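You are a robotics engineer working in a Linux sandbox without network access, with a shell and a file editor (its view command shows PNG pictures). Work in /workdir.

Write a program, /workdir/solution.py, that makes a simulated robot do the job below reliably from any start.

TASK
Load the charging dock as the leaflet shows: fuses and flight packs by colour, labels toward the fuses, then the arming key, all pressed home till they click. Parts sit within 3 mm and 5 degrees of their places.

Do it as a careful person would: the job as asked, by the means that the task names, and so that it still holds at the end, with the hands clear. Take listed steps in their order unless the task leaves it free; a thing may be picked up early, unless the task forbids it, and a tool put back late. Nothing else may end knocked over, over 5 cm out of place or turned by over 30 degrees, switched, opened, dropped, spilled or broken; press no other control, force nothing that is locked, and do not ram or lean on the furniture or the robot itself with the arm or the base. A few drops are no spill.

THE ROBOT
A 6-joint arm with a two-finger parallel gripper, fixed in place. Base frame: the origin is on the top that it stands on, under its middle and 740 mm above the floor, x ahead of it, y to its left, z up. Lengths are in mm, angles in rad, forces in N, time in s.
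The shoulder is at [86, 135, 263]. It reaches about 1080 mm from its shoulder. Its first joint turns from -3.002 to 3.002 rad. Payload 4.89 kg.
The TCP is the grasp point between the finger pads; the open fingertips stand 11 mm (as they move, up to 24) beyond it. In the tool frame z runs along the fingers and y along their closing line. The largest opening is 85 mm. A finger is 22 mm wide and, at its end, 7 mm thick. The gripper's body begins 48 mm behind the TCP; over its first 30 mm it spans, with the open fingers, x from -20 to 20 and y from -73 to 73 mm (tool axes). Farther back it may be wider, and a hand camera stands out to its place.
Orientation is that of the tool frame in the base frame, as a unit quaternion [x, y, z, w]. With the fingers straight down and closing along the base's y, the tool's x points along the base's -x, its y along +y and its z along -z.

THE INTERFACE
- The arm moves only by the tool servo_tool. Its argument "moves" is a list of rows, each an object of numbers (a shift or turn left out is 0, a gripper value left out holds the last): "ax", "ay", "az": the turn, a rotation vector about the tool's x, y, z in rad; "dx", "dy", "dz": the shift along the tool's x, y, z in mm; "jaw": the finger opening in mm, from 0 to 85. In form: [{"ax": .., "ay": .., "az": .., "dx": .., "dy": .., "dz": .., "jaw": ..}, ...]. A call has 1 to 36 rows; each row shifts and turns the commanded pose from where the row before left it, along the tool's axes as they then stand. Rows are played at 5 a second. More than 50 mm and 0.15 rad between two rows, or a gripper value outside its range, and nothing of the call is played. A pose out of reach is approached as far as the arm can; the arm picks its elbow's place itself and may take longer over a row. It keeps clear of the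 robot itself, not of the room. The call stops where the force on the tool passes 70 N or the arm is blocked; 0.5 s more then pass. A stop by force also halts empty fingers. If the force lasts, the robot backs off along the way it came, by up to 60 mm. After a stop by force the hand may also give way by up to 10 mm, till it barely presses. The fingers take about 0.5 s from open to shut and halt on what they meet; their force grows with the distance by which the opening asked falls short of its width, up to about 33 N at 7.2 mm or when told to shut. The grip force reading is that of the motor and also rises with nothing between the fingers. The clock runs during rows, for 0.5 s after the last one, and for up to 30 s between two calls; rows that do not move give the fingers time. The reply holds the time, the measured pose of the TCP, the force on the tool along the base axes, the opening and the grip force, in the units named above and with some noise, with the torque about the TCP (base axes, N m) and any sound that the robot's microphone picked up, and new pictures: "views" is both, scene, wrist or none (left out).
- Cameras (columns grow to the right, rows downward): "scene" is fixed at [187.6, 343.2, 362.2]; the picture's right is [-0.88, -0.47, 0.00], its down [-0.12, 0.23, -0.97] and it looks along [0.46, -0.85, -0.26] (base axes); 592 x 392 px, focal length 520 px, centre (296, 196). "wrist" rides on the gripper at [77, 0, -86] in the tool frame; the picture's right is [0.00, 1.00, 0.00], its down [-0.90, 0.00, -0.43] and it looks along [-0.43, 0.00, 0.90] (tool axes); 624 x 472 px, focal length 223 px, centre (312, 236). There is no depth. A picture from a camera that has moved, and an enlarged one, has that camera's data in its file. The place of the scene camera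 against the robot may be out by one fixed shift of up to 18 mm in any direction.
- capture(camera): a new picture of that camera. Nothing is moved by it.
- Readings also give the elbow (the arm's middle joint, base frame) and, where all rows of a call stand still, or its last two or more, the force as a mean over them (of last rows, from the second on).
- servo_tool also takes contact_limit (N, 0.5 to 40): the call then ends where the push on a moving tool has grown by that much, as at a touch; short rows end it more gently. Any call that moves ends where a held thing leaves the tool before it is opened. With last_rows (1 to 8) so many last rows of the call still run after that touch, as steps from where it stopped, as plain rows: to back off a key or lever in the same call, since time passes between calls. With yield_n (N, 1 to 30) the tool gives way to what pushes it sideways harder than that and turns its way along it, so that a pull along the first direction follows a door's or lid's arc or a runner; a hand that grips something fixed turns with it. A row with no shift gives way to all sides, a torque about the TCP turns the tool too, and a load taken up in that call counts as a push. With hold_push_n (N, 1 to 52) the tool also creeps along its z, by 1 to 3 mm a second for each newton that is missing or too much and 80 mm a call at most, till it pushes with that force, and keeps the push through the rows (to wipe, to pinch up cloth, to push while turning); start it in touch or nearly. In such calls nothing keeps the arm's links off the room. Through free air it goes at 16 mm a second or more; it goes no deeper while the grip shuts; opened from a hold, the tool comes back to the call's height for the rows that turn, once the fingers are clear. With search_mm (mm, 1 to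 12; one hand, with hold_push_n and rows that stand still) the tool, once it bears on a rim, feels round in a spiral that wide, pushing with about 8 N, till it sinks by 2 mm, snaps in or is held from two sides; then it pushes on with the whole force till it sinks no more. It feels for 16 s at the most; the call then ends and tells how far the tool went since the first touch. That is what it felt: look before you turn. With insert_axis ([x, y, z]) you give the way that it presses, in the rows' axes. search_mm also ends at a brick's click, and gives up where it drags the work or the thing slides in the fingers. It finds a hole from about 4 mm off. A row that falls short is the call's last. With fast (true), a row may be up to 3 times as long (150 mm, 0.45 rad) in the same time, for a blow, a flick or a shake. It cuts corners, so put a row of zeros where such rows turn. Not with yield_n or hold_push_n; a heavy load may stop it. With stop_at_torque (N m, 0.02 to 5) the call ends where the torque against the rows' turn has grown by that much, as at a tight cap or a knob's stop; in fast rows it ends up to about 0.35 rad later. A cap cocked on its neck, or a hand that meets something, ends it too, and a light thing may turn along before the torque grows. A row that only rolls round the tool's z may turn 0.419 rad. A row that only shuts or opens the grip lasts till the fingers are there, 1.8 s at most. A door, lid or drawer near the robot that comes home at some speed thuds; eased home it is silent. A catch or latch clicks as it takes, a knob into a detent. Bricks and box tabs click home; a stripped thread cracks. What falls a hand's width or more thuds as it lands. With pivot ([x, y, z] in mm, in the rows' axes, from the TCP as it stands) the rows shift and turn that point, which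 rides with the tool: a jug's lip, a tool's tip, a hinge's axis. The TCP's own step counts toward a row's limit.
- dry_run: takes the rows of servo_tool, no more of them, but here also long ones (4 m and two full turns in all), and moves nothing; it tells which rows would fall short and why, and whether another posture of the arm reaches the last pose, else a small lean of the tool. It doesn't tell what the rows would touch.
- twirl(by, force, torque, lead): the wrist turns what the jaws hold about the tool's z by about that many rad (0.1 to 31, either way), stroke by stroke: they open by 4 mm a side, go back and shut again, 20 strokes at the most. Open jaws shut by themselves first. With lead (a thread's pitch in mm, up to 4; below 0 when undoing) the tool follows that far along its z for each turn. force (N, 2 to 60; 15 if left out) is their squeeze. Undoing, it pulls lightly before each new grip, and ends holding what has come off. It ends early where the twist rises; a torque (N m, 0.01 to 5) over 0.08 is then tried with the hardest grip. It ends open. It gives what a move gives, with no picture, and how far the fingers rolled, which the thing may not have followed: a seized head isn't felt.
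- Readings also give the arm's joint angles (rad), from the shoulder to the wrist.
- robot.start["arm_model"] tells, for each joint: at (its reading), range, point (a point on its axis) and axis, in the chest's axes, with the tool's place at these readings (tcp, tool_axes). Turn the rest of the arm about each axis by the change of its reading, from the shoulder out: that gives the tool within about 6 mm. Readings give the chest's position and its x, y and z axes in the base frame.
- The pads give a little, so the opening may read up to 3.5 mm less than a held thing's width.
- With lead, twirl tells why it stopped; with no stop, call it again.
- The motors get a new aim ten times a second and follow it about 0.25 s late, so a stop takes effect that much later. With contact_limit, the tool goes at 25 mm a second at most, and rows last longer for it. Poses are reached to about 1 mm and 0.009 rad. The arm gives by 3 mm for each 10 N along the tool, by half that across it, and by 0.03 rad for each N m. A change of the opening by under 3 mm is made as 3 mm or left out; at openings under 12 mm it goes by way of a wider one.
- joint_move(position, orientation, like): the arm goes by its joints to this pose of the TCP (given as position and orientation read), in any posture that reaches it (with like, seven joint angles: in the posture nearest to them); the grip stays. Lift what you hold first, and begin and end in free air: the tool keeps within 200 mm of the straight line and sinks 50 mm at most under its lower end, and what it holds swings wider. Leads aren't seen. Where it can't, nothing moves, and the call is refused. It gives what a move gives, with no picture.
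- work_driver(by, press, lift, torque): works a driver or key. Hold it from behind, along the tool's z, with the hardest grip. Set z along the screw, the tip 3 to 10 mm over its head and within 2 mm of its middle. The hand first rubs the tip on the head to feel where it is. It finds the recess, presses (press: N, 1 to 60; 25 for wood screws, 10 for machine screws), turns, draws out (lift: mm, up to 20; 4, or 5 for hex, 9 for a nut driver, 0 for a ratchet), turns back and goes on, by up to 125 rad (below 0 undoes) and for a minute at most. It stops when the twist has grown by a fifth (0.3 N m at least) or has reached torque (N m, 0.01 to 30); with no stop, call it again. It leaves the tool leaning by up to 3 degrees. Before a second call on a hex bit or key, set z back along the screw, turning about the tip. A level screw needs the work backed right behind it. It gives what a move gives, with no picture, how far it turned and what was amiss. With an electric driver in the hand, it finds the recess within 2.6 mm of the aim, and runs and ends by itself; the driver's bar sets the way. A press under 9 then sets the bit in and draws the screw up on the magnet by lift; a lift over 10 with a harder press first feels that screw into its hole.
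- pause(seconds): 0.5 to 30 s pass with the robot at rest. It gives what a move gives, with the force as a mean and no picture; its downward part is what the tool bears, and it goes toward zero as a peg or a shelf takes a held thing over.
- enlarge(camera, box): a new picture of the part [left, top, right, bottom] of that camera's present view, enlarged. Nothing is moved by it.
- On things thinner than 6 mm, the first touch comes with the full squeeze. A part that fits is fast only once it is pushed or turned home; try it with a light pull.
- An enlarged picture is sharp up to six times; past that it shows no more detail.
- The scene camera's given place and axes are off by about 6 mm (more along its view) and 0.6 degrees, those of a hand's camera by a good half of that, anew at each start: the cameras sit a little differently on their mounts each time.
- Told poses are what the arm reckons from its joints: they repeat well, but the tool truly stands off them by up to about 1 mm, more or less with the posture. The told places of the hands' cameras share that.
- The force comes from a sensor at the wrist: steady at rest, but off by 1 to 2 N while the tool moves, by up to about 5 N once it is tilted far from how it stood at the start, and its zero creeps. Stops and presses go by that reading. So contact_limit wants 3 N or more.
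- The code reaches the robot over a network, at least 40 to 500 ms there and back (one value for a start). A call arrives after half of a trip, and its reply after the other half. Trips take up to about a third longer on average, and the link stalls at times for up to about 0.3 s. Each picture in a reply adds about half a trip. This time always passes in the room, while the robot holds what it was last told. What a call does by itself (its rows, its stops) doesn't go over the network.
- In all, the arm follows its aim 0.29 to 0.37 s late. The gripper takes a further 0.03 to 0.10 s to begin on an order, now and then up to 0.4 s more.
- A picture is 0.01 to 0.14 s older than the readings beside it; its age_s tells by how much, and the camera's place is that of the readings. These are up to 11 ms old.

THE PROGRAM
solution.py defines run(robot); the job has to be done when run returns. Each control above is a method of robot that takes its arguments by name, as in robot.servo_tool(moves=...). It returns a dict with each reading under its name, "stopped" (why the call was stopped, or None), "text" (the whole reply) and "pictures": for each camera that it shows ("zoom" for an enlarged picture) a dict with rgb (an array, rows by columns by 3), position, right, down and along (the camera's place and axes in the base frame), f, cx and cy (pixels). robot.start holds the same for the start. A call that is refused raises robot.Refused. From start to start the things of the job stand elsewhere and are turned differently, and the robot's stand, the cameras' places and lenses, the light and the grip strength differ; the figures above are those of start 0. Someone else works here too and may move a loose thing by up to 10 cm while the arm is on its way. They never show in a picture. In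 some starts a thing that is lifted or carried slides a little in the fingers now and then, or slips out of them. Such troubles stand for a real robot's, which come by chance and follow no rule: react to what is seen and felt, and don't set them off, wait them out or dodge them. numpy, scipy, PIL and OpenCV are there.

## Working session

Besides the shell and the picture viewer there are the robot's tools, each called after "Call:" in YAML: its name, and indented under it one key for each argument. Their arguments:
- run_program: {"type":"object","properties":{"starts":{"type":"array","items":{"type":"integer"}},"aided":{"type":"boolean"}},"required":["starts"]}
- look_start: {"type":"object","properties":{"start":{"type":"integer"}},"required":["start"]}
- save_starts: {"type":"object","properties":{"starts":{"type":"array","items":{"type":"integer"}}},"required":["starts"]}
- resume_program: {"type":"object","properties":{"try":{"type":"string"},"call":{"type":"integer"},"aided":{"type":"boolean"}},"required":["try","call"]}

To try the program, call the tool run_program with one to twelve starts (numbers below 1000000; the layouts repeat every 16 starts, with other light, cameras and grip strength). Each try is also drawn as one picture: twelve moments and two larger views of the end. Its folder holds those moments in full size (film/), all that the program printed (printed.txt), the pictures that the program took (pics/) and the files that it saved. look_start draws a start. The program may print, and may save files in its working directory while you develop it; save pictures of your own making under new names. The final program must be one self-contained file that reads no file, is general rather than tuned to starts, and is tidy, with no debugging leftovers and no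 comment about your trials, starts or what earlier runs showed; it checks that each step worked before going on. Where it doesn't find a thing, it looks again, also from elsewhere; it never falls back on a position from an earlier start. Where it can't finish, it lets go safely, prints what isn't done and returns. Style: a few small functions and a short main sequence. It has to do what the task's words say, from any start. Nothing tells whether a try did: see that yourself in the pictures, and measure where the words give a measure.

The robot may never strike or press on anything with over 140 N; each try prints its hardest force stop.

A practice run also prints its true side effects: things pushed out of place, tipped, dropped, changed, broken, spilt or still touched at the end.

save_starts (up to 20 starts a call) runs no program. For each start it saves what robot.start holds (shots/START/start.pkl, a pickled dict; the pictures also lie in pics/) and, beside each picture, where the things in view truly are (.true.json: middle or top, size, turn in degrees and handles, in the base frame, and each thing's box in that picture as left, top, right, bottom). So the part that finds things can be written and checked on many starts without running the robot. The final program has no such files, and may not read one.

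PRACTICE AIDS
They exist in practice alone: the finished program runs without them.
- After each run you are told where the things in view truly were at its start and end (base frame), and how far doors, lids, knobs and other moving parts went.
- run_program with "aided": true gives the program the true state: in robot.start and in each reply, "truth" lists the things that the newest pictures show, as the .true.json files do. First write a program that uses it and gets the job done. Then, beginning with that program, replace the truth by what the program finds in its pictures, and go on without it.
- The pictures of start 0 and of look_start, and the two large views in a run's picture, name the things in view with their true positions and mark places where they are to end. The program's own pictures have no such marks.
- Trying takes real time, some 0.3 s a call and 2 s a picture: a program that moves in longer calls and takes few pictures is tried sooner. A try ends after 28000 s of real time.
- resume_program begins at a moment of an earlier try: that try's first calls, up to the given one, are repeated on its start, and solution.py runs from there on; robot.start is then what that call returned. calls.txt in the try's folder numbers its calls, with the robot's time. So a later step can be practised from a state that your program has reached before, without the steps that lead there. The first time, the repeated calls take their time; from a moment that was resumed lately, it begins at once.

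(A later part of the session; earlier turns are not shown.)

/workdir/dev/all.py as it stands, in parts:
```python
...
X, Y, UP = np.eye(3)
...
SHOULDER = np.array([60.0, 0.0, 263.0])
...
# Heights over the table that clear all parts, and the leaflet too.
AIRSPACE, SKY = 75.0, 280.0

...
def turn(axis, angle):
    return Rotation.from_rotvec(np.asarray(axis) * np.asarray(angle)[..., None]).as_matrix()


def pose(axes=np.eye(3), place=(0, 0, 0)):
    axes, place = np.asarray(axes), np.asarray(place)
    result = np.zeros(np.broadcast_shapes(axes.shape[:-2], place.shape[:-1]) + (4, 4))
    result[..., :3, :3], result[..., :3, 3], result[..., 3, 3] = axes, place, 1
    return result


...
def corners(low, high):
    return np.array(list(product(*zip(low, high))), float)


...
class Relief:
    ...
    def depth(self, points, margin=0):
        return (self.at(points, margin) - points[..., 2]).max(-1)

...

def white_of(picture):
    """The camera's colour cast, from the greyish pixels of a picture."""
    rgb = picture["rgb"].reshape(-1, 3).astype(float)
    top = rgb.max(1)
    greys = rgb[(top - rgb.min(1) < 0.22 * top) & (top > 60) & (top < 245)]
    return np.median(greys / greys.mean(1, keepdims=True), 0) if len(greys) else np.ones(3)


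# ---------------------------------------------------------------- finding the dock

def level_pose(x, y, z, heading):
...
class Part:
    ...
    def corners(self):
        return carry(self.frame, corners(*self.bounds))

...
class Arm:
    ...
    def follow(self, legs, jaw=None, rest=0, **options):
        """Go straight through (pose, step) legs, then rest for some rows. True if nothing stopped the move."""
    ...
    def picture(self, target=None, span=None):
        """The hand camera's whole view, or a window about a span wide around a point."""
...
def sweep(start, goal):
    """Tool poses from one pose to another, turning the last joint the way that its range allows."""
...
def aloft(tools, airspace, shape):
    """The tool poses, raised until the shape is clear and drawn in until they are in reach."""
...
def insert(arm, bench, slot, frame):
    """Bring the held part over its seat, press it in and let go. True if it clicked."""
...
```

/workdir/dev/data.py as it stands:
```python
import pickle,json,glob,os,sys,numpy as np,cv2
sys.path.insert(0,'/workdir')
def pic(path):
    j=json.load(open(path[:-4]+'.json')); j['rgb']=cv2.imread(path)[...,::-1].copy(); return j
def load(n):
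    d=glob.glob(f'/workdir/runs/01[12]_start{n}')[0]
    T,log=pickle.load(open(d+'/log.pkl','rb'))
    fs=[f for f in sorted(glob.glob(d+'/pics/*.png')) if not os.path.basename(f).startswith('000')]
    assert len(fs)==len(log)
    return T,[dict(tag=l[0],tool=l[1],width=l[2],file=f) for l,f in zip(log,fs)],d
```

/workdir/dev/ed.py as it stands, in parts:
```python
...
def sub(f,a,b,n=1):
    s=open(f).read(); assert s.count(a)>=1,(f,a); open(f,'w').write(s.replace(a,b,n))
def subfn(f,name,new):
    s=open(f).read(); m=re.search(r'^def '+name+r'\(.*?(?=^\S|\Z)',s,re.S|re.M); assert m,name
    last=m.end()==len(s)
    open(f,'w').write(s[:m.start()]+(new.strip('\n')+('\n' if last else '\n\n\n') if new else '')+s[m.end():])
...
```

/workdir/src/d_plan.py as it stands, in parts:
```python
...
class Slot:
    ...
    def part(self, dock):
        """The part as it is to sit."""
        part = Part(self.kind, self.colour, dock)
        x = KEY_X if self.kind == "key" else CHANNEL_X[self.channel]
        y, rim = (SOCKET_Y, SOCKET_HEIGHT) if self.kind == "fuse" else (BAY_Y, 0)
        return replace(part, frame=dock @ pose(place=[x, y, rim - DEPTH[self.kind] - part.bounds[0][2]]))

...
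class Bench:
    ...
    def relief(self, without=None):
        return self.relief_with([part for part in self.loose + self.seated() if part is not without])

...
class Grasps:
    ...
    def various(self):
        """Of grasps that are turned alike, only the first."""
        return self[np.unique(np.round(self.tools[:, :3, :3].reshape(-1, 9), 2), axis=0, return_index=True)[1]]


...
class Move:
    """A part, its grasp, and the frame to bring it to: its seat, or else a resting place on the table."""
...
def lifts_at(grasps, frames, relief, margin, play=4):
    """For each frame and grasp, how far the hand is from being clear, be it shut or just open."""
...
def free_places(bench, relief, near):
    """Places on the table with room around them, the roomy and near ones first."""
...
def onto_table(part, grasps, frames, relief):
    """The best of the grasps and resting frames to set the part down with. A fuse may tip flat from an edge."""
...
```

```bash
cd /workdir && cat src/c_arm.py src/d_plan.py
```

```text
# ---------------------------------------------------------------- moving and looking

class Arm:
    """Sends moves, and keeps the latest readings, the camera's errors and the held part in the tool frame."""

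    def __init__(self, robot):
        self.robot, self.mount, self.clicks, self.load = robot, np.zeros(6), 0, None
        self.whites = [white_of(robot.start["pictures"]["wrist"])]
        self.note(robot.start)

    def note(self, reply):
        self.tool = pose(Rotation.from_quat(reply["orientation"]).as_matrix(), reply["position"])
        self.width, self.force = reply["width"], np.array(reply["contact_force"])
        self.clicks += any(sound in str(reply.get("heard")) for sound in ("click", "snap"))
        self.stopped = reply.get("stopped")
        self.reply = reply  #DBG

    def follow(self, legs, jaw=None, rest=0, **options):
        """Go straight through (pose, step) legs, then rest for some rows. True if nothing stopped the move."""
        at, rows = self.tool, []
        for goal, step in legs:
            shift = goal[:3, 3] - at[:3, 3]
            spin = Rotation.from_matrix(at[:3, :3].T @ goal[:3, :3]).as_rotvec()
            count = int(max(np.linalg.norm(shift) / step, np.linalg.norm(spin) / 0.147)) + 1
            for _ in range(count):
                values = np.concatenate([shift @ at[:3, :3], spin]) / count
                at = at @ pose(turn(values[3:], 1.0), values[:3])
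                rows.append(dict(zip(("dx", "dy", "dz", "ax", "ay", "az"), values.tolist())))
        rows += [{"dz": 0.0} for _ in range(rest)]
        if jaw is not None:
            rows[0]["jaw"] = float(jaw)
        for first in range(0, len(rows), 36):
            self.note(self.robot.servo_tool(moves=rows[first:first + 36], **options))
            if self.stopped:
                return False
        return True

    def holds(self):
        return self.load is not None and self.width > 0.8

    def shape(self, jaw):
        """Points on the hand, as it is and at another opening, and on what it holds."""
        load = [carry(self.load.frame, lattice(*self.load.bounds, 10))] if self.load else []
        return np.vstack([hand_points(self.width), hand_points(self.width if jaw is None else jaw), *load])

    def grip(self, width):
        self.note(self.robot.servo_tool(moves=[{"jaw": float(width)}]))

    def picture(self, target=None, span=None):
        """The hand camera's whole view, or a window about a span wide around a point."""
        if target is None:
            picture = self.robot.capture(camera="wrist")["pictures"]["wrist"]
            self.whites.append(white_of(picture))
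        else:
            lens = self.robot.start["pictures"]["wrist"]
            size = np.array(lens["rgb"].shape[1::-1], float)
            local = carry(np.linalg.inv(self.tool @ CAMERA @ nudge(self.mount)), target)[0]
            half = size / 2 * np.clip(lens["f"] * span / local[2] / size[1], 1 / 6, 0.9)
            middle = np.clip([lens["cx"], lens["cy"]] + lens["f"] * local[:2] / local[2], half, size - half)
            box = [*(middle - half).tolist(), *(middle + half).tolist()]
            picture = self.robot.enlarge(camera="wrist", box=box)["pictures"]["zoom"]
        return View(picture, np.median(self.whites, 0), self.mount)


def sweep(start, goal):
    """Tool poses from one pose to another, turning the last joint the way that its range allows."""
    for count in range(1, 120):
        share = np.linspace(0, 1, count + 1)
        blend = start + share[:, None, None] * (goal - start)
        path = tool_pose(blend[:, :3, 3], unit(blend[:, :3, 2]), np.interp(share, (0, 1), (roll_of(start), roll_of(goal))))
        if angle_between(path[1:], path[:-1]).max() < 0.14 and np.linalg.norm(path[1, :3, 3] - path[0, :3, 3]) < 40:
            break
    return path


def aloft(tools, airspace, shape):
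    """The tool poses, raised until the shape is clear and drawn in until they are in reach."""
    tools = tools.copy()
    for _ in range(12):
        span, links = arm_shape(tools)
        lift = np.maximum(airspace.depth(carry(tools, shape), 12), airspace.depth(links)) + 8
        excess = span - np.clip(span, *SPAN_RANGE)
        tools[:, :3, 3] += np.outer(np.maximum(lift, 0), UP) - 1.1 * excess[:, None] * outward(tools[:, :3, 3])
    return tools


def travel(arm, goal, airspace, jaw=None):
    """Rise into free air and go through it, to the goal or to the nearest free place over it."""
    shape = arm.shape(jaw)
    for _ in range(3):
        start, end = aloft(np.array([arm.tool, goal]), airspace, shape)
        if distance(arm.tool, start) > 4:
            arm.follow([(start, 20)])
        arm.follow([(step, 49) for step in aloft(sweep(arm.tool, end)[1:], airspace, shape)], jaw, rest=2)
        if arm.load and not arm.holds():
            raise Trouble("the part slipped from the fingers")
        if distance(arm.tool, end) < 8:
            return
        log("   travel gap", distance(arm.tool, end), arm.stopped, arm.tool[:3, 3], end[:3, 3], arm_shape(end)[0], roll_of(end))  #DBG
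    raise Trouble(f"the arm did not get to its place ({arm.stopped})")


def settle(arm, goal, within):
    """Go carefully to the goal, and correct until the tool stands right over it."""
    for tries in range(10):
        if not arm.follow([(goal, 5)], contact_limit=6) and distance(arm.tool, goal) > 4 and tries:
            raise Trouble("something is in the way")
        if np.linalg.norm((goal - arm.tool)[:2, 3]) < within + 0.04 * tries and distance(arm.tool, goal) < 4:
            return


def touch_down(arm, goal, beyond, height=7):
    """Come down on a goal, and feel on for a way beyond it until something is touched. True if it got there."""
    settle(arm, raised(goal, height), 0.6)
    for _ in range(2):
        arm.follow([(raised(goal, -beyond), 1)], contact_limit=3)
        if arm.tool[2, 3] < goal[2, 3] + 2.5:
            return True
    return False


def bear(arm, tare, force):
    """Shift the aim so that the tool bears straight down with a force; the arm gives most along the tool."""
    along, excess = arm.tool[:3, 2], arm.force - tare - force * UP
    shift = GIVE * (excess + 3 * along * (along @ excess))
    arm.follow([(pose(arm.tool[:3, :3], arm.tool[:3, 3] + shift), 3)], rest=2)


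def slanted(heading, slant):
    """The direction that leans from the vertical toward a heading."""
    return np.stack([np.sin(slant) * np.cos(heading), np.sin(slant) * np.sin(heading), np.cos(slant + 0 * heading)], -1)


def dome(slants, count):
    return np.vstack([UP, *(slanted(np.arange(count) * 2 * np.pi / count, slant) for slant in slants)])


def viewpoint(relief, airspace, targets, side, reach, like):
    """A tool pose, turned much like a given one, whose camera sees the targets from about this side."""
    middle = targets.mean(0)
    sides = dome((0.25, 0.45, 0.65, 0.85), 18)
    along = np.repeat(-dome((0.25, 0.5, 0.75), 12), 21, axis=0)
    for side in [side, *sides[np.argsort(-sides @ side)]]:
        if relief.depth(middle + np.arange(12, reach, 3)[:, None] * side) > max(relief.depth(middle[None]), 0):
            continue
        place = middle + reach * side
        axes = tool_pose(place + 86 * along, along, np.resize(np.linspace(-2.6, 2.6, 21), len(along)))[:, :3, :3]
        axes = np.concatenate([[like[:3, :3]], axes])
        x, y, z = np.moveaxis((targets - place) @ (axes @ CAMERA[:3, :3]), -1, 0)
        axes = axes[((abs(x) < 1.05 * z) & (y > -0.75 * z) & (y < 0.03 * z)).all(1)]
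        tools = pose(axes, place - axes @ CAMERA[:3, 3])
        tools = tools[airspace.lift_needed(tools, 85, 12) < -9]
        if len(tools):
            return tools[(abs(roll_of(tools) - roll_of(like)) + angle_between(tools, like) + tools[:, 2, 2]).argmin()]
    raise Trouble("there is no place to look from")


# ---------------------------------------------------------------- the bench and what stands on it

@dataclass(eq=False)
class Slot:
    """A place in the dock, and whether its part has been pressed home."""
    kind: str
    channel: int
    colour: str
    filled: bool = False

    def part(self, dock):
        """The part as it is to sit."""
        part = Part(self.kind, self.colour, dock)
        x = KEY_X if self.kind == "key" else CHANNEL_X[self.channel]
        y, rim = (SOCKET_Y, SOCKET_HEIGHT) if self.kind == "fuse" else (BAY_Y, 0)
        return replace(part, frame=dock @ pose(place=[x, y, rim - DEPTH[self.kind] - part.bounds[0][2]]))

    def __str__(self):
        return "the arming key" if self.kind == "key" else f"the {self.colour} {self.kind} of channel {self.channel + 1}"


class Bench:
    """What is known of the table: the dock, the fuse board, the loose parts and the room between them."""

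    def __init__(self, dock, colours, board):
        self.dock, self.board, self.loose, self.stands, self.failed = dock, board, [], np.zeros((0, 3)), []
        self.table = dock[2, 3] - DOCK_HEIGHT
        self.front = dock[:3, 1] * np.sign((board - dock)[:3, 3] @ dock[:3, 1])
        self.middle = dock[:3, 3].copy()
        self.origin = self.middle[:2] - Relief.SIZE / 2
        self.slots = [Slot(kind, i, colour) for kind in ("fuse", "pack") for i, colour in enumerate(colours)]
        self.slots.append(Slot("key", 6, "green"))

    def spot(self, along, ahead):
        """A point on the table, by its distances along the dock and in front of it."""
        flat = self.middle + along * np.cross(self.front, UP) + ahead * self.front
        return np.array([*flat[:2], self.table])

    def seated(self):
        return [slot.part(self.dock) for slot in self.slots if slot.filled]

    def fixtures(self):
        """The corners of the tops of the dock, the board and their sockets."""
        def block(frame, middle, half, top):
            return carry(frame, corners([*np.subtract(middle, half), top], [*np.add(middle, half), top]))

        return [block(self.dock, (0, 0), DOCK_HALF, 0), block(self.board, (0, 0), BOARD_HALF, 0),
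                *(block(self.dock, (x, SOCKET_Y), SOCKET_HALF, SOCKET_HEIGHT) for x in CHANNEL_X),
                *(block(self.board, middle, SOCKET_HALF, SOCKET_HEIGHT) for middle in HOLDERS)]

    def ground_under(self, point):
        """The height of the dock's top, the board's or the table's, whichever lies under a point."""
        for frame, half in ((self.dock, DOCK_HALF), (self.board, BOARD_HALF)):
            if (abs((point - frame[:3, 3]) @ frame[:3, :2]) < half).all():
                return frame[2, 3]
        return self.table

    def floor(self):
        """The cells that are known to be table: those between the things that stand or stood on it."""
        return cover(np.vstack([self.stands, *self.fixtures()]), self.origin, (Relief.SIZE, Relief.SIZE))

    def surroundings(self):
        """The heights to allow for around the known things: clutter near by, the leaflet behind, walls beyond."""
        ticks = np.arange(Relief.SIZE, dtype=np.float32) - Relief.SIZE / 2
        x, y = ticks[None, :], ticks[:, None]
        away = cv2.distanceTransform(np.uint8(~self.floor()), cv2.DIST_L2, 5)
        beside = np.maximum(abs(x * self.front[1] - y * self.front[0]) - 180, 0)
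        leaflet = 1.42 * (0.5 * beside - x * self.front[0] - y * self.front[1] - 72)
        for stand in self.stands[(self.stands - self.middle) @ self.front < 60] - self.middle:
            leaflet = np.minimum(leaflet, 2 * (np.hypot(x - stand[0], y - stand[1]) - 45))
        walls = 2 * (away - 220) * (x * outward(self.middle)[0] + y * outward(self.middle)[1] > 0)
        return np.maximum(np.clip(2 * (away - 45), 0, 55), np.minimum(np.maximum(leaflet, walls), SKY))

    def relief_with(self, parts):
        relief = Relief(self.origin, np.float32(self.table + self.surroundings()))
        for body in self.fixtures() + [part.corners for part in parts]:
            relief.add(body)
        return relief

    def relief(self, without=None):
        return self.relief_with([part for part in self.loose + self.seated() if part is not without])

    def airspace(self):
        """The heights to travel over, which still hold if a part has been moved."""
        return self.relief().above(self.table + AIRSPACE)


# ---------------------------------------------------------------- choosing grasps

@dataclass
class Grasps:
    """Tool poses in a part's frame, with the part's width, the opening to come with, and what each costs."""
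    tools: np.ndarray
    widths: np.ndarray
    openings: np.ndarray
    costs: np.ndarray

    def __getitem__(self, which):
        return Grasps(self.tools[which], self.widths[which], self.openings[which], self.costs[which])

    def best(self, count):
        order = np.argsort(self.costs)[:count]
        return self[order[np.isfinite(self.costs[order])]]

    def various(self):
        """Of grasps that are turned alike, only the first."""
        return self[np.unique(np.round(self.tools[:, :3, :3].reshape(-1, 9), 2), axis=0, return_index=True)[1]]


@dataclass
class Move:
    """A part, its grasp, and the frame to bring it to: its seat, or else a resting place on the table."""
    cost: float
    part: Part = None
    grasp: Grasps = None
    frame: np.ndarray = None
    home: bool = False


def pad_area(part, axis, tools, width):
    """The share of the part's gripped side that lies under the pad, for tool poses in the part's frame."""
    low, high = part.bounds if part.kind == "pack" else (-part.half, part.half)
    share = (lattice((0, 0), (13, 13), 1) + 0.5) / 14
    face = np.insert(share, axis, 0.5, axis=1) * (high - low) + low
    x, _, z = np.moveaxis((face - tools[:, None, :3, 3]) @ tools[:, :3, :3], -1, 0)
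    return ((abs(x) < PAD_HALF_WIDTH) & (z < fingertip(width))).mean(1)


def grips_across(part, closing, width):
    """Tool poses that close along this direction, at all leans, offsets and depths."""
    depths = {"fuse": (9.5, 7), "pack": (26, 20, 14), "key": (30, 25, 21)}[part.kind]
    lean, offset, depth = np.array(list(product(np.radians(np.arange(-60, 61, 5)), np.arange(-14, 15, 2), depths))).T
    level = unit(np.cross(UP, closing))
    upward = np.cross(closing, level)
    middle = part.corners.mean(0)
    height = ((part.corners - middle) @ upward).max() - depth + PAD_HALF_WIDTH * abs(np.sin(lean))
    along = turn(closing, lean) @ -upward
    tips = middle + offset[:, None] * level + height[:, None] * upward
    axes = np.stack([np.cross(closing, along), np.broadcast_to(closing, along.shape), along], -1)
    return pose(axes, tips - fingertip(width) * along), upward


def grasps_of(part, relief):
    """The ways to take the part where it lies."""
    found = []
    for axis, sign, play in product(range(3), (1, -1), (8, 4)):
        closing, width = sign * part.frame[:3, axis], np.ptp(part.bounds, axis=0)[axis]
        if abs(closing[2]) > 0.75:
            continue
        tools, upward = grips_across(part, closing, width)
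        opening = max(width + play, 14)
        lift = np.maximum(relief.lift_needed(tools, opening, 1), relief.lift_needed(tools, width, 1)) + 0.4
        tools[:, :3, 3] += np.clip(lift, 0, 99)[:, None] * upward / upward[2]
        local = np.linalg.inv(part.frame) @ tools
        area, by_ends = pad_area(part, axis, local, width), axis == 2
        good = (area > (0.4 if by_ends else 0.12)) & in_reach(raised(tools, 100))
        tools, local, area = tools[good], local[good], area[good]
        tight = relief.lift_needed(tools, opening, 4) > 0
        costs = 1 / area + 3 * tight + (play < 8) + 4 * by_ends + 2 * (1 + tools[:, 2, 2]) + 0.1 * abs(roll_of(tools))
        costs[relief.lift_needed(tools, opening, 1) > 0] = np.inf
        found.append((local, np.full(len(local), width), np.full(len(local), opening), costs))
    return Grasps(*map(np.concatenate, zip(*found))).best(None)


def twins(part, frames):
    """The frames, and for a part that looks the same from behind, their half turns too."""
    halves = [0.0] if part.kind == "pack" else [0.0, np.pi]
    return (frames[..., None, :, :] @ pose(turn(UP, np.array(halves)))).reshape(-1, 4, 4)


def lifts_at(grasps, frames, relief, margin, play=4):
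    """For each frame and grasp, how far the hand is from being clear, be it shut or just open."""
    lifts = np.zeros((len(frames), len(grasps.costs)))
    for width in set(grasps.widths):
        tools = frames[:, None] @ grasps.tools[grasps.widths == width]
        lift = np.maximum(*(relief.lift_needed(tools, opening, margin) for opening in (width, max(width + play, 14))))
        lifts[:, grasps.widths == width] = np.where(in_reach(raised(tools, 100)), lift, np.inf)
    return lifts


def into_seat(grasps, seat, relief):
    """The grasps that can press a part into its seat, with what each then costs, and the seat's frame for each."""
    frames = twins(seat, seat.frame)
    grasps = grasps[grasps.tools[:, 2, 2] < -0.7]
    costs = grasps.costs + 8 * (1 + grasps.tools[:, 2, 2]) + 0.1 * abs(roll_of(frames[:, None] @ grasps.tools))
    costs += 2 * (lifts_at(grasps, frames, relief, 1) > -1.5) + (lifts_at(grasps, frames, relief, 3) > 0)
    costs[lifts_at(grasps, frames, relief, 0, 0) + 1.5 > DEPTH[seat.kind] - LEAST_DEPTH[seat.kind]] = np.inf
    return replace(grasps, costs=costs.min(0)), frames[costs.argmin(0)]


def rests(part, place):
    """The frames in which the part stays put at a place on the table: a fuse lies flat, the others stand."""
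    axes = turn(UP, np.arange(24) * np.pi / 12) @ RESTS[int(part.kind == "fuse")]
    return pose(axes, place + part.half[1 if part.kind == "fuse" else 2] * UP)


def free_places(bench, relief, near):
    """Places on the table with room around them, the roomy and near ones first."""
    free = bench.floor() & (relief.heights < bench.table + 1)
    room = cv2.distanceTransform(np.uint8(free), cv2.DIST_L2, 5)[::16, ::16]
    cells = np.argwhere(room > 18)
    places = np.column_stack([16 * cells[:, ::-1] + bench.origin, np.full(len(cells), bench.table)])
    return places[np.argsort(np.linalg.norm(places - near, axis=1) - 12 * np.minimum(room[tuple(cells.T)], 45))]


def onto_table(part, grasps, frames, relief):
    """The best of the grasps and resting frames to set the part down with. A fuse may tip flat from an edge."""
    tips = np.array([0, 0.4, -0.4, 0.8, -0.8] if part.kind == "fuse" else [0.0])
    tipped = frames[:, None] @ pose(turn(X, tips))
    lowest = carry(tipped, corners(*part.bounds))[..., 2].min(-1)
    frames = twins(part, raised(tipped, lowest[:, :1] - lowest))
    drops = np.maximum(lifts_at(grasps, frames, relief, 4), 0)
    costs = grasps.costs + drops + 4 * abs(frames[:, 2, 2:3]) * (part.kind == "fuse")
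    costs = np.where(drops < 4, costs + 0.1 * abs(roll_of(frames[:, None] @ grasps.tools)), np.inf)
    if not np.isfinite(costs).any():
        return Move(np.inf)
    frame, grasp = np.unravel_index(costs.argmin(), costs.shape)
    return Move(costs.min(), part, grasps[grasp], frames[frame])


def by_way_of_table(bench, relief, part, seat, grasps):
    """The best move to a resting place from which the part can then be taken to its seat."""
    sample = rests(part, SHOULDER * [1, 1, 0] + 500 * X + bench.table * UP)[0]
    seconds = into_seat(grasps_of(replace(part, frame=sample), Relief.level(bench.table)), seat, relief)[0]
    seconds = seconds[seconds.openings - seconds.widths > 6].best(16)
    grasps, best = grasps.various(), Move(np.inf)
    for tried, place in enumerate(free_places(bench, relief, (part.place + seat.place) / 2)[:120]):
        if tried > 8 and best.part or not len(grasps.costs):
            break
        frames = rests(part, place)
        clear = lifts_at(seconds, frames, relief, 7) < 0
        onward = np.where(clear, seconds.costs, np.inf).min(1, initial=np.inf)
        if clear.any():
            move = onto_table(part, grasps, frames[onward < onward.min() + 0.4], relief)
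            best = min(best, replace(move, cost=0.5 * move.cost + onward.min() + 1.5), key=lambda m: m.cost)
    return best


def move_for(bench, part, seat):
    """The best move that brings this part to its seat, or nearer to that."""
    relief = bench.relief(without=part)
    grasps = grasps_of(part, relief)
    for tool in bench.failed:
        grasps.costs += 2 * (distance(part.frame @ grasps.tools, tool) < 40)
    direct, frames = into_seat(grasps, seat, relief)
    moves = [Move(direct.costs[i], part, direct[i], frames[i], True) for i in np.argsort(direct.costs)[:1]]
    if not moves or moves[0].cost > 5:
        moves.append(by_way_of_table(bench, relief, part, seat, grasps))
    return min(moves, key=lambda move: move.cost)


def aside(bench, part, grasps, shunned=None):
    """A move to the nearest free place on the table that is well away from a point."""
    relief = bench.relief(without=part)
    places = free_places(bench, relief, part.place)
    if shunned is not None:
        places = places[np.linalg.norm(places - shunned, axis=1) > 130]
    for place in places[:120]:
        move = onto_table(part, grasps, rests(part, place), relief)
        if move.part:
            return move
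    return Move(np.inf)


def make_room(bench, part, shunned):
    """A move that takes a part well away from a point."""
    return aside(bench, part, grasps_of(part, bench.relief(without=part)).various().best(30), shunned)


def next_move(bench, slot):
    """The best move toward filling a slot. What is in the way, or would be walled in by the packs, is set aside."""
    full = bench.relief_with([other.part(bench.dock) for other in bench.slots if other.kind == "pack"])
    for part in bench.loose if slot.kind == "pack" else ():
        if np.linalg.norm(part.place - bench.dock[:3, 3]) < 250 and not len(grasps_of(part, full).costs):
            move = make_room(bench, part, bench.dock[:3, 3])
            if move.part:
                return move
    parts = [part for part in bench.loose if (part.kind, part.colour) == (slot.kind, slot.colour)]
    best = min((move_for(bench, part, slot.part(bench.dock)) for part in parts), key=lambda m: m.cost, default=Move(np.inf))
    pairs = sorted(product(parts, bench.loose), key=lambda pair: np.linalg.norm(pair[0].place - pair[1].place))
    for part, other in pairs:
        if best.cost == np.inf and 0 < np.linalg.norm(part.place - other.place) < 80:
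            best = make_room(bench, other, part.place)
    if best.cost == np.inf:
        raise Trouble(f"no {slot.colour} {slot.kind} can be taken")
    return best


def press_pose(seat, relief):
    """The most upright tool pose at which the shut fingertips lie on the middle of a seated part's top."""
    top = carry(seat.frame, seat.bounds[1] * UP)[0]
    along = np.repeat(-dome((0.1, 0.2, 0.3, 0.4), 24), 9, axis=0)
    tools = tool_pose(top - fingertip(0) * along, along, np.resize(np.linspace(-2, 2, 9), len(along)))
    costs = tools[:, 2, 2] + 0.001 * abs(roll_of(tools))
    costs[(relief.lift_needed(tools, 0, 1) > 5) | ~in_reach(raised(tools, 60))] = np.inf
    if costs.min() == np.inf:
        raise Trouble("the fingers cannot get at the part's top")
    return tools[costs.argmin()]
```

```bash
cd /workdir && cat src/e_survey.py src/f_actions.py
```

```text
# ---------------------------------------------------------------- looking over the bench

def look(arm, bench, targets, side, reach, part=None, like=None):
    """Go and take a picture of the targets from about this side; an enlarged one if it is of a part."""
    relief, airspace = bench.relief(without=part), bench.airspace()
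    tool = viewpoint(relief, airspace, targets, side, reach, arm.tool if like is None else like)
    travel(arm, tool, airspace, None if arm.load else 85)
    return arm.picture(part.place, part.span + 50) if part else arm.picture()


def lookouts(arm):
    """Poses high over the table, first where the scene camera sees red things and then to both sides."""
    picture = arm.robot.start["pictures"]["scene"]
    scene = View(picture, white_of(picture))
    reds = scene.on_level(np.argwhere(scene.tint("red") > 0.4)[:, ::-1], 0)
    reds = reds[np.linalg.norm(reds - SHOULDER, axis=1) < 1400]
    hint = np.median(reds, 0) if len(reds) else arm.tool[:3, 3]
    radius = np.clip(np.linalg.norm((hint - SHOULDER)[:2]) - 60, 400, 800)
    for swing, roll in product((0, 0.35, -0.35, 0.7, -0.7), (0.0, 1.5, -1.5)):
        place = SHOULDER * [1, 1, 0] + radius * turn(UP, swing) @ outward(hint)
        yield tool_pose(place + (SKY + 50) * UP, -UP, roll)


def find_bench(arm):
    for tool in lookouts(arm):
        travel(arm, tool, Relief.level(SKY), 85)
        view = arm.picture()
        found = dock_in(view)
        board = found and board_in([view], found[0][:3, 3], found[0][2, 3] - DOCK_HEIGHT)
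        if board is not None:
            return Bench(*found, board)
    raise Trouble("the dock is nowhere to be seen")


def row_ends(dock):
    return carry(dock, [[-135, -7, 0], [135, -7, 0]])


def calibrate(arm, bench):
    """Find the dock and the error of the camera's mount together, from pictures at many angles."""
    for _ in range(3):
        views, edges = [], []
        for roll, swing, slant in ((-2, 0, 0), (-1, 1.1, 0.6), (0, 0, 0.6), (1, -1.1, 0.6), (2, 0, 0.1)):
            side = turn(UP, swing) @ (np.sin(slant) * bench.front + np.cos(slant) * UP)
            like = tool_pose(bench.dock[:3, 3] + 150 * side, -side, float(roll))
            view = look(arm, bench, row_ends(bench.dock), side, 240, like=like)
            found = dock_in(view, bench.table + DOCK_HEIGHT, 30)
            if found:
                bench.dock = found[0]
                views.append(view)
                edges.append(patch_edges(view, bench.dock, 4))
        if len(views) >= 4:
            dock, mount, misses = fit_dock(views, edges, bench.dock, arm.mount)
            log("calibrated", dock[:3, 3], mount, np.array(misses) * 10)  #DBG
            if max(misses) < 0.6:
                arm.mount, bench.dock, bench.table = mount, dock, dock[2, 3] - DOCK_HEIGHT
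                return
    raise Trouble("the dock could not be measured")


def dock_seen(bench, view):
    """The dock's frame by the patches' edges that are in plain sight, if it stands near where it is taken to."""
    pixels, points, normals = patch_edges(view, bench.dock, 3)
    starts = raised(pose(place=carry(bench.dock, points)), 3)[:, None, :3, 3]
    sight = starts + np.arange(0, 70, 2)[:, None] * unit(view.place - starts)
    plain = bench.relief().depth(sight, 3) < 0
    if plain.sum() < 24:
        log("   few edges", len(plain), plain.sum())  #DBG
        return None
    fitted, _, (miss,) = fit_dock([view], [(pixels[plain], points[plain], normals[plain])], bench.dock)
    log("   dock", len(plain), plain.sum(), miss, (np.linalg.inv(bench.dock) @ fitted)[:3, 3], 100 * angle_between(fitted, bench.dock), "view", (view.place - bench.dock[:3, 3]) @ bench.dock[:3, :3])  #DBG
    return fitted if miss < 0.4 and abs(fitted[2, 3] - bench.table - DOCK_HEIGHT) < 3 else None


def find_dock(arm, bench):
    """Look for the dock again, for it may have been moved."""
    for lean in (0.15, 0.4, -0.1, 0.6):
        view = look(arm, bench, row_ends(bench.dock), unit(UP - lean * bench.dock[:3, 1]), 300)
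        found = dock_in(view, bench.table + DOCK_HEIGHT, 20)
        if found and found[1] == [slot.colour for slot in bench.slots[:6]]:
            bench.dock = found[0]
            fitted = dock_seen(bench, view)
            if fitted is not None:
                bench.dock = fitted
                return
    raise Trouble("the dock is not to be seen")


def best_fit(part, views):
    """The part fitted to the pictures as the kind of thing that they show best, and its misfit."""
    fits = []
    for kind in ("key",) if part.colour == "green" else ("fuse", "pack"):
        trial = replace(part, kind=kind)
        fits.append((fit_part(trial, views) if fit_part(trial, views) < np.inf else np.inf, trial))
    return min(fits, key=lambda fit: fit[0])[::-1]


def inspect(arm, bench, part):
    """Replace a roughly known part by what close pictures from all round show there. Gives that, or None."""
    home = np.arctan2(*-outward(part.place)[1::-1])
    try:
        views = [look(arm, bench, part.place[None], slanted(home + swing, 0.66), 230, part) for swing in (-1.9, 0, 1.9)]
    finally:
        bench.loose.remove(part)
    found, score = best_fit(part, views)
    ground = bench.ground_under(found.place)
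    if score < 0.55:
        orient(found, views, ground)
    if score > 0.55 or not -4 < found.corners[:, 2].min() - ground < 11:
        log("   no part", part.colour, part.kind, part.place, found.kind, found.place, score)  #DBG
        return None
    bench.loose = [other for other in bench.loose if not same_thing(found, other)] + [found]
    bench.stands = np.vstack([bench.stands, found.place])
    log("   part", found.colour, found.kind, found.place - bench.table * UP, "moved", found.place - part.place, score, found.frame[2, :3], "yaw", np.degrees(np.arctan2(found.frame[1, 0], found.frame[0, 0])))  #DBG
    return found


def same_thing(part, spot):
    """Whether a roughly known part is only a spot of colour on this one."""
    local = carry(np.linalg.inv(part.frame), spot.place)[0]
    return spot.colour == part.colour and (abs(local) < part.half + (8 if spot.kind == "pack" else 1)).all()


def belongs_to_dock(bench, colour, place):
    """Whether a spot of colour is one of the dock's patches or a seated part."""
    x, y, z = (place - bench.dock[:3, 3]) @ bench.dock[:3, :3]
    slots = [slot for slot in bench.slots if slot.colour == colour and abs(x - PATCHES[slot.channel, 0]) < 20]
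    return bool(slots) and -45 < y < 50 or z < -6 and bench.ground_under(place) == bench.dock[2, 3]


def still_there(part, views):
    outlines = [planes for planes in (outline(view, part) for view in views) if len(planes)]
    return sum(misfit(overhang(part, part.frame, planes)) < 0.9 for planes in outlines) >= 2


def spot_parts(bench, views):
    """Rough guesses at the parts that the pictures show and that are not yet known."""
    rough = []
    for colour in COLOURS + ("green",):
        for place, size in sightings(views, colour, bench.table):
            kind = "key" if colour == "green" else "pack" if size > 18 else "fuse"
            ground, offset = bench.ground_under(place), place - bench.middle
            if size < 8 or place[2] - ground > (36 if kind == "pack" else 21) or belongs_to_dock(bench, colour, place):
                continue
            part = Part(kind, colour, pose(place=[*place[:2], ground + 22 if kind == "pack" else place[2]]))
            known = any(same_thing(other, part) for other in bench.loose)
            if not known and offset @ bench.front > -150 and np.linalg.norm(offset) < 520:
                rough.append(part)
    return rough


def missing(bench):
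    """The open slots for which no loose part is known."""
    stock = Counter((part.kind, part.colour) for part in bench.loose)
    return Counter((slot.kind, slot.colour) for slot in bench.slots if not slot.filled) - stock


def survey(arm, bench):
    """Find the board and the loose parts, and look again from other sides while some are missing."""
    for lean, shift in ((0, 0), (0.4, 40), (-0.3, -40)):
        views = []
        for way, step in product((1, -1), range(5)):
            along = way * (130 * step - 290) + shift
            side = unit(UP + 0.3 * way * np.cross(bench.front, UP) + lean * bench.front)
            with suppress(Trouble):
                views.append(look(arm, bench, np.array([bench.spot(along, -90), bench.spot(along, 340)]), side, 290))
        board = board_in(views, bench.middle, bench.table)
        bench.board = bench.board if board is None else board
        known = bench.loose = [part for part in bench.loose if still_there(part, views)]
        rough = spot_parts(bench, views)
        bench.loose = known + rough
        log("survey", len(views), len(known), len(rough), arm.reply["clock"])  #DBG
        while rough := [part for part in rough if part in bench.loose]:
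            with suppress(Trouble):
                inspect(arm, bench, min(rough, key=lambda part: np.linalg.norm(part.place - arm.tool[:3, 3])))
        if not missing(bench):
            return
        log("missing", missing(bench))  #DBG


# ---------------------------------------------------------------- handling the parts

def line_up(arm, bench, part, grasp):
    """From over the part, turned as for the grasp, see that it is still there and where exactly."""
    airspace, planes = bench.airspace(), []
    for side in (-35, 35):
        travel(arm, part.frame @ grasp.tools @ pose(place=[0, side, 0]), airspace, 85)
        planes.append(outline(arm.picture(part.place, part.span + 15), part))
    planes = np.vstack(planes)
    frame = refine(part, np.vstack([part.planes, planes, planes]), [0, 1, 2, 5])[0]
    score = misfit(overhang(part, frame, planes)) if len(planes) else np.inf
    log("   line up", len(planes), score, (frame - part.frame)[:3, 3], 100 * angle_between(frame, part.frame))  #DBG
    if score > 0.8 or np.linalg.norm((frame - part.frame)[:3, 3]) > 3:
        raise Trouble(f"the {part.colour} {part.kind} is not where it was")
    part.frame = frame


def gripped(part, tool):
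    """The part in the tool frame, once the pads have centred it and lie flat on it."""
    frame = np.linalg.inv(tool) @ part.frame
    side = frame[:3, abs(frame[1, :3]).argmax()]
    held = replace(part, frame=pose(turn(np.cross(side * np.sign(side[1]), Y), 1.0) @ frame[:3, :3], frame[:3, 3]))
    log("   off centre", held.corners[:, 1].mean())  #DBG
    held.frame[1, 3] -= held.corners[:, 1].mean()
    return held


def take(arm, bench, part, grasp):
    line_up(arm, bench, part, grasp)
    goal = part.frame @ grasp.tools
    travel(arm, goal, bench.airspace(), grasp.openings)
    lying = part.kind == "fuse" and abs(part.frame[2, 2]) < 0.8
    if not touch_down(arm, goal, 1.5 * lying):
        raise Trouble("something is under the fingers")
    log("   down", (arm.tool - goal)[:3, 3], bool(arm.stopped), arm.force)  #DBG
    arm.grip(0)
    if abs(arm.width - grasp.widths + 1) > 3:
        raise Trouble(f"the fingers did not close on the {part.colour} {part.kind} as they should ({arm.width} mm)")
    arm.load = gripped(part, arm.tool)
    bench.loose.remove(part)
    arm.follow([(raised(arm.tool, 12), 3)])
    log("   took", arm.width, arm.reply["grip_force"], arm.reply["clock"])  #DBG


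def check_load(arm):
    """See that the part has not slid in the fingers."""
    seen = replace(arm.load, frame=arm.tool @ arm.load.frame)
    view = arm.picture(seen.place, seen.span + 5)
    slide = slide_of(view, seen, arm.tool[:3, 1])
    log("   in hand", slide, "truth", *truth_of(arm, seen))  #DBG
    DUMP.append(dict(kind=seen.kind, colour=seen.colour, load=arm.load.frame.copy(), tool=arm.tool, camera=view.frame, f=view.f, centre=view.centre, rgb=np.uint8(view.rgb.clip(0, 255)), truth=truth_of(arm, seen), width=arm.width, clock=arm.reply["clock"]))  #DBG
    if not -3.5 < slide < 2.5:
        raise Trouble(f"the {seen.colour} {seen.kind} slid in the fingers")


def truth_of(arm, part):  #DBG
    things = [t for t in arm.robot.truth if t["name"].split()[-1] == part.kind and "centre" in t]  #DBG
    if not things: return [None]  #DBG
    t = min(things, key=lambda t: np.linalg.norm(t["centre"] - part.corners.mean(0)))  #DBG
    return (t["centre"] - part.corners.mean(0)) @ arm.tool[:3, :3], t["tilt"] - np.degrees(np.arccos(min(1, part.frame[2, 2]))), (t["yaw"] - np.degrees(np.arctan2(part.frame[1, 0], part.frame[0, 0])) + 90) % 180 - 90  #DBG


def release(arm):
    arm.grip(min(max(arm.width + 4.5, 14), 85))
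    arm.load = None
    arm.follow([(raised(arm.tool, 25), 6)])


def set_down(arm, bench, frame):
    """Put the held part on the table, and look how it has come to lie."""
    part, goal = replace(arm.load, frame=frame), frame @ np.linalg.inv(arm.load.frame)
    travel(arm, goal, bench.airspace())
    with suppress(Trouble): check_load(arm)  #DBG
    touch_down(arm, raised(goal, max(bench.relief().lift_needed(goal, arm.width), 0)), 4, 14)
    log("   set", (arm.tool - goal)[:3, 3], bool(arm.stopped))  #DBG
    release(arm)
    bench.loose.append(part)
    if not inspect(arm, bench, part):
        raise Trouble(f"the {part.colour} {part.kind} is not where it was put")


def press(arm, lowest, rim=np.inf):
    """Come down and push ever harder until a click, a height or the full force; then ease off. Gives the height reached.

    It gives up early on something unyielding that is about as high as the rim."""
    arm.follow([], rest=3)
    tare, clicks = arm.force, arm.clicks
    arm.follow([(raised(arm.tool, lowest - arm.tool[2, 3]), 0.8)], contact_limit=3)
    touch = arm.tool[2, 3]
    for _ in range(16):
        height, force = arm.tool[2, 3], max(arm.force[2] - tare[2], 0)
        log("      press", (arm.tool - GOAL[0])[:3, 3] @ GOAL[1][:3, :3], (arm.force - tare) @ GOAL[1][:3, :3])  #DBG
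        touch = height if force < 5 else touch
        stuck = force > 11 and height > max(touch - 1.3, rim - 3)
        if arm.clicks > clicks or height < lowest + 0.5 or force > FULL_PUSH or stuck:
            break
        bear(arm, tare, force + 5)
    for _ in range(3):
        if arm.force[2] - tare[2] > 4:
            bear(arm, tare, 1)
            log("      ease", (arm.tool - GOAL[0])[:3, 3] @ GOAL[1][:3, :3], (arm.force - tare) @ GOAL[1][:3, :3])  #DBG
    return height


def push_in(arm, goal, dock, kind, lowest):
    """Press the held part in at the goal, or else at places close around it. True if it clicked."""
    clicks, rim = arm.clicks, goal[2, 3] + DEPTH[kind]
    for x, y in ((0, 0), (0, 1), (0, -1), (1, 0), (-1, 0), (0, 2), (0, -2)):
        aim = pose(goal[:3, :3], goal[:3, 3] + 1.4 * dock[:3, :2] @ (x, y))
        settle(arm, raised(aim, DEPTH[kind] + 4), 0.3)
        log("   probe", x, y)  #DBG
        if press(arm, lowest, rim) < rim - LEAST_DEPTH[kind] + 3 or arm.clicks > clicks:
            return arm.clicks > clicks
        arm.follow([(raised(arm.tool, rim + 5 - arm.tool[2, 3]), 3)])
    raise Trouble(f"the {kind} did not go into its opening")


def press_on_top(arm, bench, seat):
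    """Press on a part that stands in its opening with the shut fingers. True if it clicks or is right down."""
    goal, clicks = press_pose(seat, bench.relief()), arm.clicks
    GOAL[:] = goal, bench.dock  #DBG
    log("   on top")  #DBG
    travel(arm, goal, bench.relief_with([replace(seat, frame=raised(seat.frame, 20))]).above(bench.table + AIRSPACE), 0)
    settle(arm, raised(goal, DEPTH[seat.kind] + 4), 0.5)
    height = press(arm, goal[2, 3] - 5) - goal[2, 3]
    arm.follow([(raised(arm.tool, 25), 6)])
    return arm.clicks > clicks or -4 < height < 0.5


def insert(arm, bench, slot, frame):
    """Bring the held part over its seat, press it in and let go. True if it clicked."""
    in_dock = np.linalg.inv(bench.dock) @ frame @ np.linalg.inv(arm.load.frame)
    travel(arm, bench.dock @ in_dock, bench.airspace())
    seen = dock_seen(bench, arm.picture())
    if seen is None or np.linalg.norm((seen @ np.linalg.inv(bench.dock) @ frame - frame)[:2, 3]) > 2:
        find_dock(arm, bench)
        travel(arm, bench.dock @ in_dock, bench.airspace())
    check_load(arm)
    goal = bench.dock @ in_dock
    GOAL[:] = goal, bench.dock  #DBG
    short = bench.relief().lift_needed(goal, arm.width)
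    if short > DEPTH[slot.kind] - LEAST_DEPTH[slot.kind] + 2:
        raise Trouble("there is no room for the fingers")
    clicked = push_in(arm, goal, bench.dock, slot.kind, goal[2, 3] + max(short - 3, -5))
    log("   seated", clicked, (arm.tool - goal)[:3, 3] @ bench.dock[:3, :3], "short", short, arm.reply["clock"])  #DBG
    release(arm)
    return clicked


def let_go(arm, bench):
    """Free the hand: set down what it holds, and rise."""
    if arm.holds():
        held = replace(arm.load, frame=arm.tool @ arm.load.frame)
        grasp = Grasps(np.linalg.inv(arm.load.frame)[None], np.array([arm.width]), np.zeros(1), np.zeros(1))
        move = aside(bench, held, grasp)
        if move.part:
            return set_down(arm, bench, move.frame)
    release(arm)


def put_in(arm, bench, slot):
    """Get a part into this slot, looking over the bench anew whenever a step has gone wrong. True if it clicked."""
    troubled = False
    for _ in range(12):
        try:
            if troubled:
                let_go(arm, bench)
                find_dock(arm, bench)
                survey(arm, bench)
            troubled, move = False, next_move(bench, slot)
            log("call", arm.robot.n, slot, "<-", move.part.kind, move.part.place, "home" if move.home else move.frame[:3, 3], move.cost, move.grasp.widths, np.degrees(np.arccos(np.clip([-(move.part.frame @ move.grasp.tools)[2, 2], -(move.frame @ move.grasp.tools)[2, 2]], -1, 1))))  #DBG
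            bench.failed.append(move.part.frame @ move.grasp.tools)
            take(arm, bench, move.part, move.grasp)
            bench.failed.pop()
            if move.home:
                return insert(arm, bench, slot, move.frame)
            set_down(arm, bench, move.frame)
        except Trouble as trouble:
            print(f"Trying again for {slot}: {trouble}.")
            log("TROUBLE", trouble, "call", arm.robot.n); TROUBLES.append(1)  #DBG
            if len(TROUBLES) > 7: raise  #DBG
            troubled = True
    raise Trouble(f"{slot} could not be put in")


def fill(arm, bench, slot):
    if not put_in(arm, bench, slot) and not any(press_on_top(arm, bench, slot.part(bench.dock)) for _ in range(2)):
        raise Trouble(f"{slot} did not click")
    slot.filled = True


def withdraw(arm, bench):
    """End with the hand empty and high over the table."""
    if arm.load:
        with suppress(Trouble):
            let_go(arm, bench)
    with suppress(Trouble):
        travel(arm, tool_pose(bench.spot(0, 120) + 200 * UP, -UP, roll_of(arm.tool)), bench.airspace())


DUMP, TROUBLES, GOAL = [], [], []  #DBG
class Spy:  #DBG
    def __init__(s, robot): s.robot, s.start, s.Refused, s.truth, s.n = robot, robot.start, robot.Refused, [], 0  #DBG
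    def __getattr__(s, name):  #DBG
        def call(**k):  #DBG
            r = getattr(s.robot, name)(**k); s.n += 1  #DBG
            if r.get("truth"): s.truth = r["truth"]  #DBG
            if "heard" in r: log("      heard", r["heard"], name, "call", s.n)  #DBG
            if r.get("stopped") and "as much as was asked" not in r["stopped"]: log("      STOP", r["stopped"][:150], "call", s.n)  #DBG
            return r  #DBG
        return call  #DBG
def run(robot):
    robot = Spy(robot)  #DBG
    arm, bench = Arm(robot), None
    try:
        bench = find_bench(arm)
        calibrate(arm, bench)
        survey(arm, bench)
        for slot in bench.slots:
            fill(arm, bench, slot)
        print("The dock is loaded.")
    except (Trouble, robot.Refused) as trouble:
        left = ", ".join(str(slot) for slot in bench.slots if not slot.filled) if bench else "all parts"
        print(f"Stopped, as {trouble}. Not home: {left}.")
    if bench:
        withdraw(arm, bench)
    import pickle, gzip; pickle.dump(DUMP, gzip.open("dump.pkl.gz", "wb"))  #DBG
```

```bash
cd /workdir && cat dev/ed.py dev/lib.py dev/t10.py dev/build.py; ls runs | tail -30; nproc
```

```text
import re
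def sub(f,a,b,n=1):
    s=open(f).read(); assert s.count(a)>=1,(f,a); open(f,'w').write(s.replace(a,b,n))
def subfn(f,name,new):
    s=open(f).read(); m=re.search(r'^def '+name+r'\(.*?(?=^\S|\Z)',s,re.S|re.M); assert m,name
    last=m.end()==len(s)
    open(f,'w').write(s[:m.start()]+(new.strip('\n')+('\n' if last else '\n\n\n') if new else '')+s[m.end():])
A,B,C,D,E,F=['/workdir/src/'+n+'.py' for n in 'a_geometry b_vision c_arm d_plan e_survey f_actions'.split()]
import glob,types,sys,numpy as np
sys.path.insert(0,'/workdir/dev')
from data import *
S=types.ModuleType('S'); sys.modules['S']=S
exec(compile(''.join(open(f).read() for f in sorted(glob.glob('/workdir/src/[a-z]_*.py'))),'/workdir/dev/all.py','exec'),S.__dict__)
open('/workdir/dev/all.py','w').write(''.join(open(f).read() for f in sorted(glob.glob('/workdir/src/[a-z]_*.py'))))
np.set_printoptions(precision=2,suppress=True,linewidth=220)
from lib import *
import time
W=pickle.load(open('/workdir/dev/worlds.pkl','rb'))
def d(t): return f"{np.degrees(np.arccos(min(1,-t[2,2]))):.0f}"
for n in map(int,sys.argv[1:]):
    dock,cols,board,parts=W[n]; B=S.Bench(dock,cols,board); B.loose=[S.Part(*p) for p in parts]; B.stands=np.array([p.place for p in B.loose]); out=''; t0=time.time()
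    for slot in B.slots:
        for k in range(5):
            try: m=S.next_move(B,slot)
            except S.Trouble as e: out+=f' !!{e}'; break
            g=m.grasp.tools
            out+=f' {m.part.kind[0]}{m.grasp.widths:.0f}/{m.grasp.openings:.0f}:{d(m.part.frame@g)}>{d(m.frame@g)}({m.cost:.1f})'+('' if m.home else '~')
            if m.home: B.loose.remove(m.part); slot.filled=True; break
            m.part.frame=m.frame if m.part.kind!='fuse' else min(S.twins(m.part,S.rests(m.part,m.frame[:3,3]*[1,1,0]+S.UP*B.table)),key=lambda f:S.angle_between(f,m.frame))
    print(n,round(time.time()-t0),out,flush=True)
import glob,sys
s=''.join(open(f).read() for f in sorted(glob.glob('/workdir/src/[a-z]_*.py')))
if 'final' in sys.argv: s=''.join(l for l in s.splitlines(True) if '#DBG' not in l)
else: s=s.replace("LOG = sys.stdout;","LOG = open('log.txt', 'w');")
open('/workdir/solution.py','w').write(s); compile(s,'s','exec'); print(len(s.splitlines()),'lines')
012_start24
012_start25
012_start26
012_start27
012_start28
012_start29
012_start30
012_start31
013_start34
013_start35
013_start36
013_start45
014_start34
015_start34
015_start35
015_start36
015_start45
016_start34
017_start48
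017_start49
017_start53
017_start54
017_start55
017_start56
017_start57
017_start58
017_start59
017_start60
017_start62
017_start63
2
```

```bash
cd /workdir && cp -r src src_017 && cat > /tmp/e1.py <<'EOF'
import sys; sys.path.insert(0,'/workdir/dev')
from ed import *
subfn(B,'white_of','''
def white_of(picture):
    """The camera's colour cast, from the greyish pixels of a picture."""
    rgb = picture["rgb"][::2, ::2].reshape(-1, 3).astype(float)
    rgb, white = rgb[(rgb.max(1) > 60) & (rgb.max(1) < 245)], np.array([1.05, 1, 0.95])
    for spread in (0.25, 0.2, 0.15, 0.15, 0.1):
        greys = rgb[np.ptp(rgb / white, axis=1) < spread * (rgb / white).max(1)]
        white = np.median(greys / greys.mean(1, keepdims=True), 0) if len(greys) else white
    return white
''')
sub(A,'AIRSPACE, SKY = 75.0, 280.0','AIRSPACE, SKY = 80.0, 280.0')
# travel
sub(C,'def sweep(start, goal):','def sweep(start, goal, step):')
sub(C,'path[0, :3, 3]) < 40:','path[0, :3, 3]) < step:')
sub(C,'''        arm.follow([(step, 49) for step in aloft(sweep(arm.tool, end)[1:], airspace, shape)], jaw, rest=2)
''','''        path = aloft(sweep(arm.tool, end, 22 if arm.load else 40)[1:], airspace, shape)
        arm.follow([(tool, 49) for tool in path], jaw, rest=2)
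''')
sub(C,'''    for side in [side, *sides[np.argsort(-sides @ side)]]:
        if relief.depth(middle + np.arange(12, reach, 3)[:, None] * side) > max(relief.depth(middle[None]), 0):
            continue
''','''    sides = np.array([side, *sides[np.argsort(-sides @ side)]])
    sight = middle + np.arange(12, reach, 3)[:, None] * sides[:, None]
    plain = [relief.depth(sight, margin) <= max(relief.depth(middle[None], margin), 0) for margin in (7, 0)]
    for side in [*sides[plain[0] & plain[1]], *sides[plain[1] & ~plain[0]]]:
''')
# planning
subfn(D,'rests','''
def postures(part):
    """The axes with which a part stays put on the table, the handiest first. A fuse has to lie flat."""
    lying = [turn(axis, np.pi / 2) for axis in (X, -X, Y, -Y)]
    return lying[:1] if part.kind == "fuse" else [np.eye(3), *lying]


def rests(part, posture, place):
    """The frames of a part that rests at a place, at all headings."""
    lowest = (corners(*part.bounds) @ posture[2]).min()
    return pose(turn(UP, np.arange(24) * np.pi / 12) @ posture, place - lowest * UP)
''')
subfn(D,'by_way_of_table','''
def at_hand(bench, part, posture):
    """The part as it would rest in a posture right before the robot, with its top toward it."""
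    frames = rests(part, posture, SHOULDER * [1, 1, 0] + 500 * X + bench.table * UP)
    return replace(part, frame=frames[frames[:, 0, 2].argmin()])


def by_way_of_table(bench, relief, part, grasps, posture, seconds):
    """The best move to a resting place from which the part can then be taken with one of the second grasps."""
    seconds = seconds[seconds.openings - seconds.widths > 6].best(16)
    grasps, best = grasps.various(), Move(np.inf)
    for tried, place in enumerate(free_places(bench, relief, part.place)[:120]):
        if tried > 8 and best.part or not len(grasps.costs):
            break
        frames = rests(part, posture, place)
        clear = lifts_at(seconds, frames, relief, 7) < 0
        onward = np.where(clear, seconds.costs, np.inf).min(1, initial=np.inf)
        if clear.any():
            move = onto_table(part, grasps, frames[onward < onward.min() + 0.4], relief)
            best = min(best, replace(move, cost=0.5 * move.cost + onward.min() + 1.5), key=lambda m: m.cost)
    return best
''')
EOF
grep -n "free_places(bench, relief, (part.place" src/d_plan.py; python3 - <<'EOF'
import pickle,numpy as np
W=pickle.load(open('/workdir/dev/worlds.pkl','rb'))
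print(sorted(W))
for n in (16,25):
    dock,cols,board,parts=W[n]
    print(np.round(dock[:3,3]),np.round(board[:3,3]))
    for p in parts: print(p[0],p[1],np.round(p[2][:3,3]),np.round(p[2][2,:3],1))
EOF
```

```text
229:    for tried, place in enumerate(free_places(bench, relief, (part.place + seat.place) / 2)[:120]):
[16, 17, 18, 19, 20, 21, 22, 23, 24, 25, 26, 27, 28, 29, 30, 31]
[ 464. -521.   36.] [ 485. -285.    8.]
fuse blue [ 328. -392.    3.] [0. 1. 0.]
pack blue [ 616. -617.   25.] [0. 0. 1.]
fuse red [ 578. -289.    7.] [0.4 0.9 0. ]
pack red [ 581. -374.   25.] [0. 0. 1.]
fuse yellow [ 508. -197.    2.] [0. 1. 0.]
pack yellow [ 726. -539.   25.] [0. 0. 1.]
fuse red [ 428. -248.   11.] [0. 1. 0.]
pack red [ 601. -430.   25.] [0. 0. 1.]
fuse blue [ 556. -247.    2.] [0. 1. 0.]
pack blue [ 604. -327.   25.] [0. 0. 1.]
fuse yellow [ 512. -321.   11.] [0. 1. 0.]
pack yellow [ 655. -500.   25.] [0. 0. 1.]
key green [ 392. -322.   14.] [0. 0. 1.]
[1000. -129.  -25.] [ 810. -305.  -53.]
fuse blue [ 811. -263.  -50.] [ 0. -1. -0.]
pack blue [811.   5. -36.] [0. 0. 1.]
fuse red [ 731. -187.  -58.] [0. 1. 0.]
pack red [ 837. -180.  -36.] [0. 0. 1.]
fuse yellow [ 798. -384.  -50.] [0. 1. 0.]
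pack yellow [774.  56. -36.] [0. 0. 1.]
fuse red [ 839. -360.  -39.] [0. 0. 1.]
pack red [ 747. -128.  -36.] [0. 0. 1.]
fuse blue [ 757. -291.  -50.] [-0.  1. -0.]
pack blue [830. -51. -36.] [0. 0. 1.]
fuse yellow [ 839. -250.  -39.] [0. 0. 1.]
pack yellow [ 860. -115.  -36.] [0. 0. 1.]
key green [ 987. -298.  -47.] [0. 0. 1.]
```

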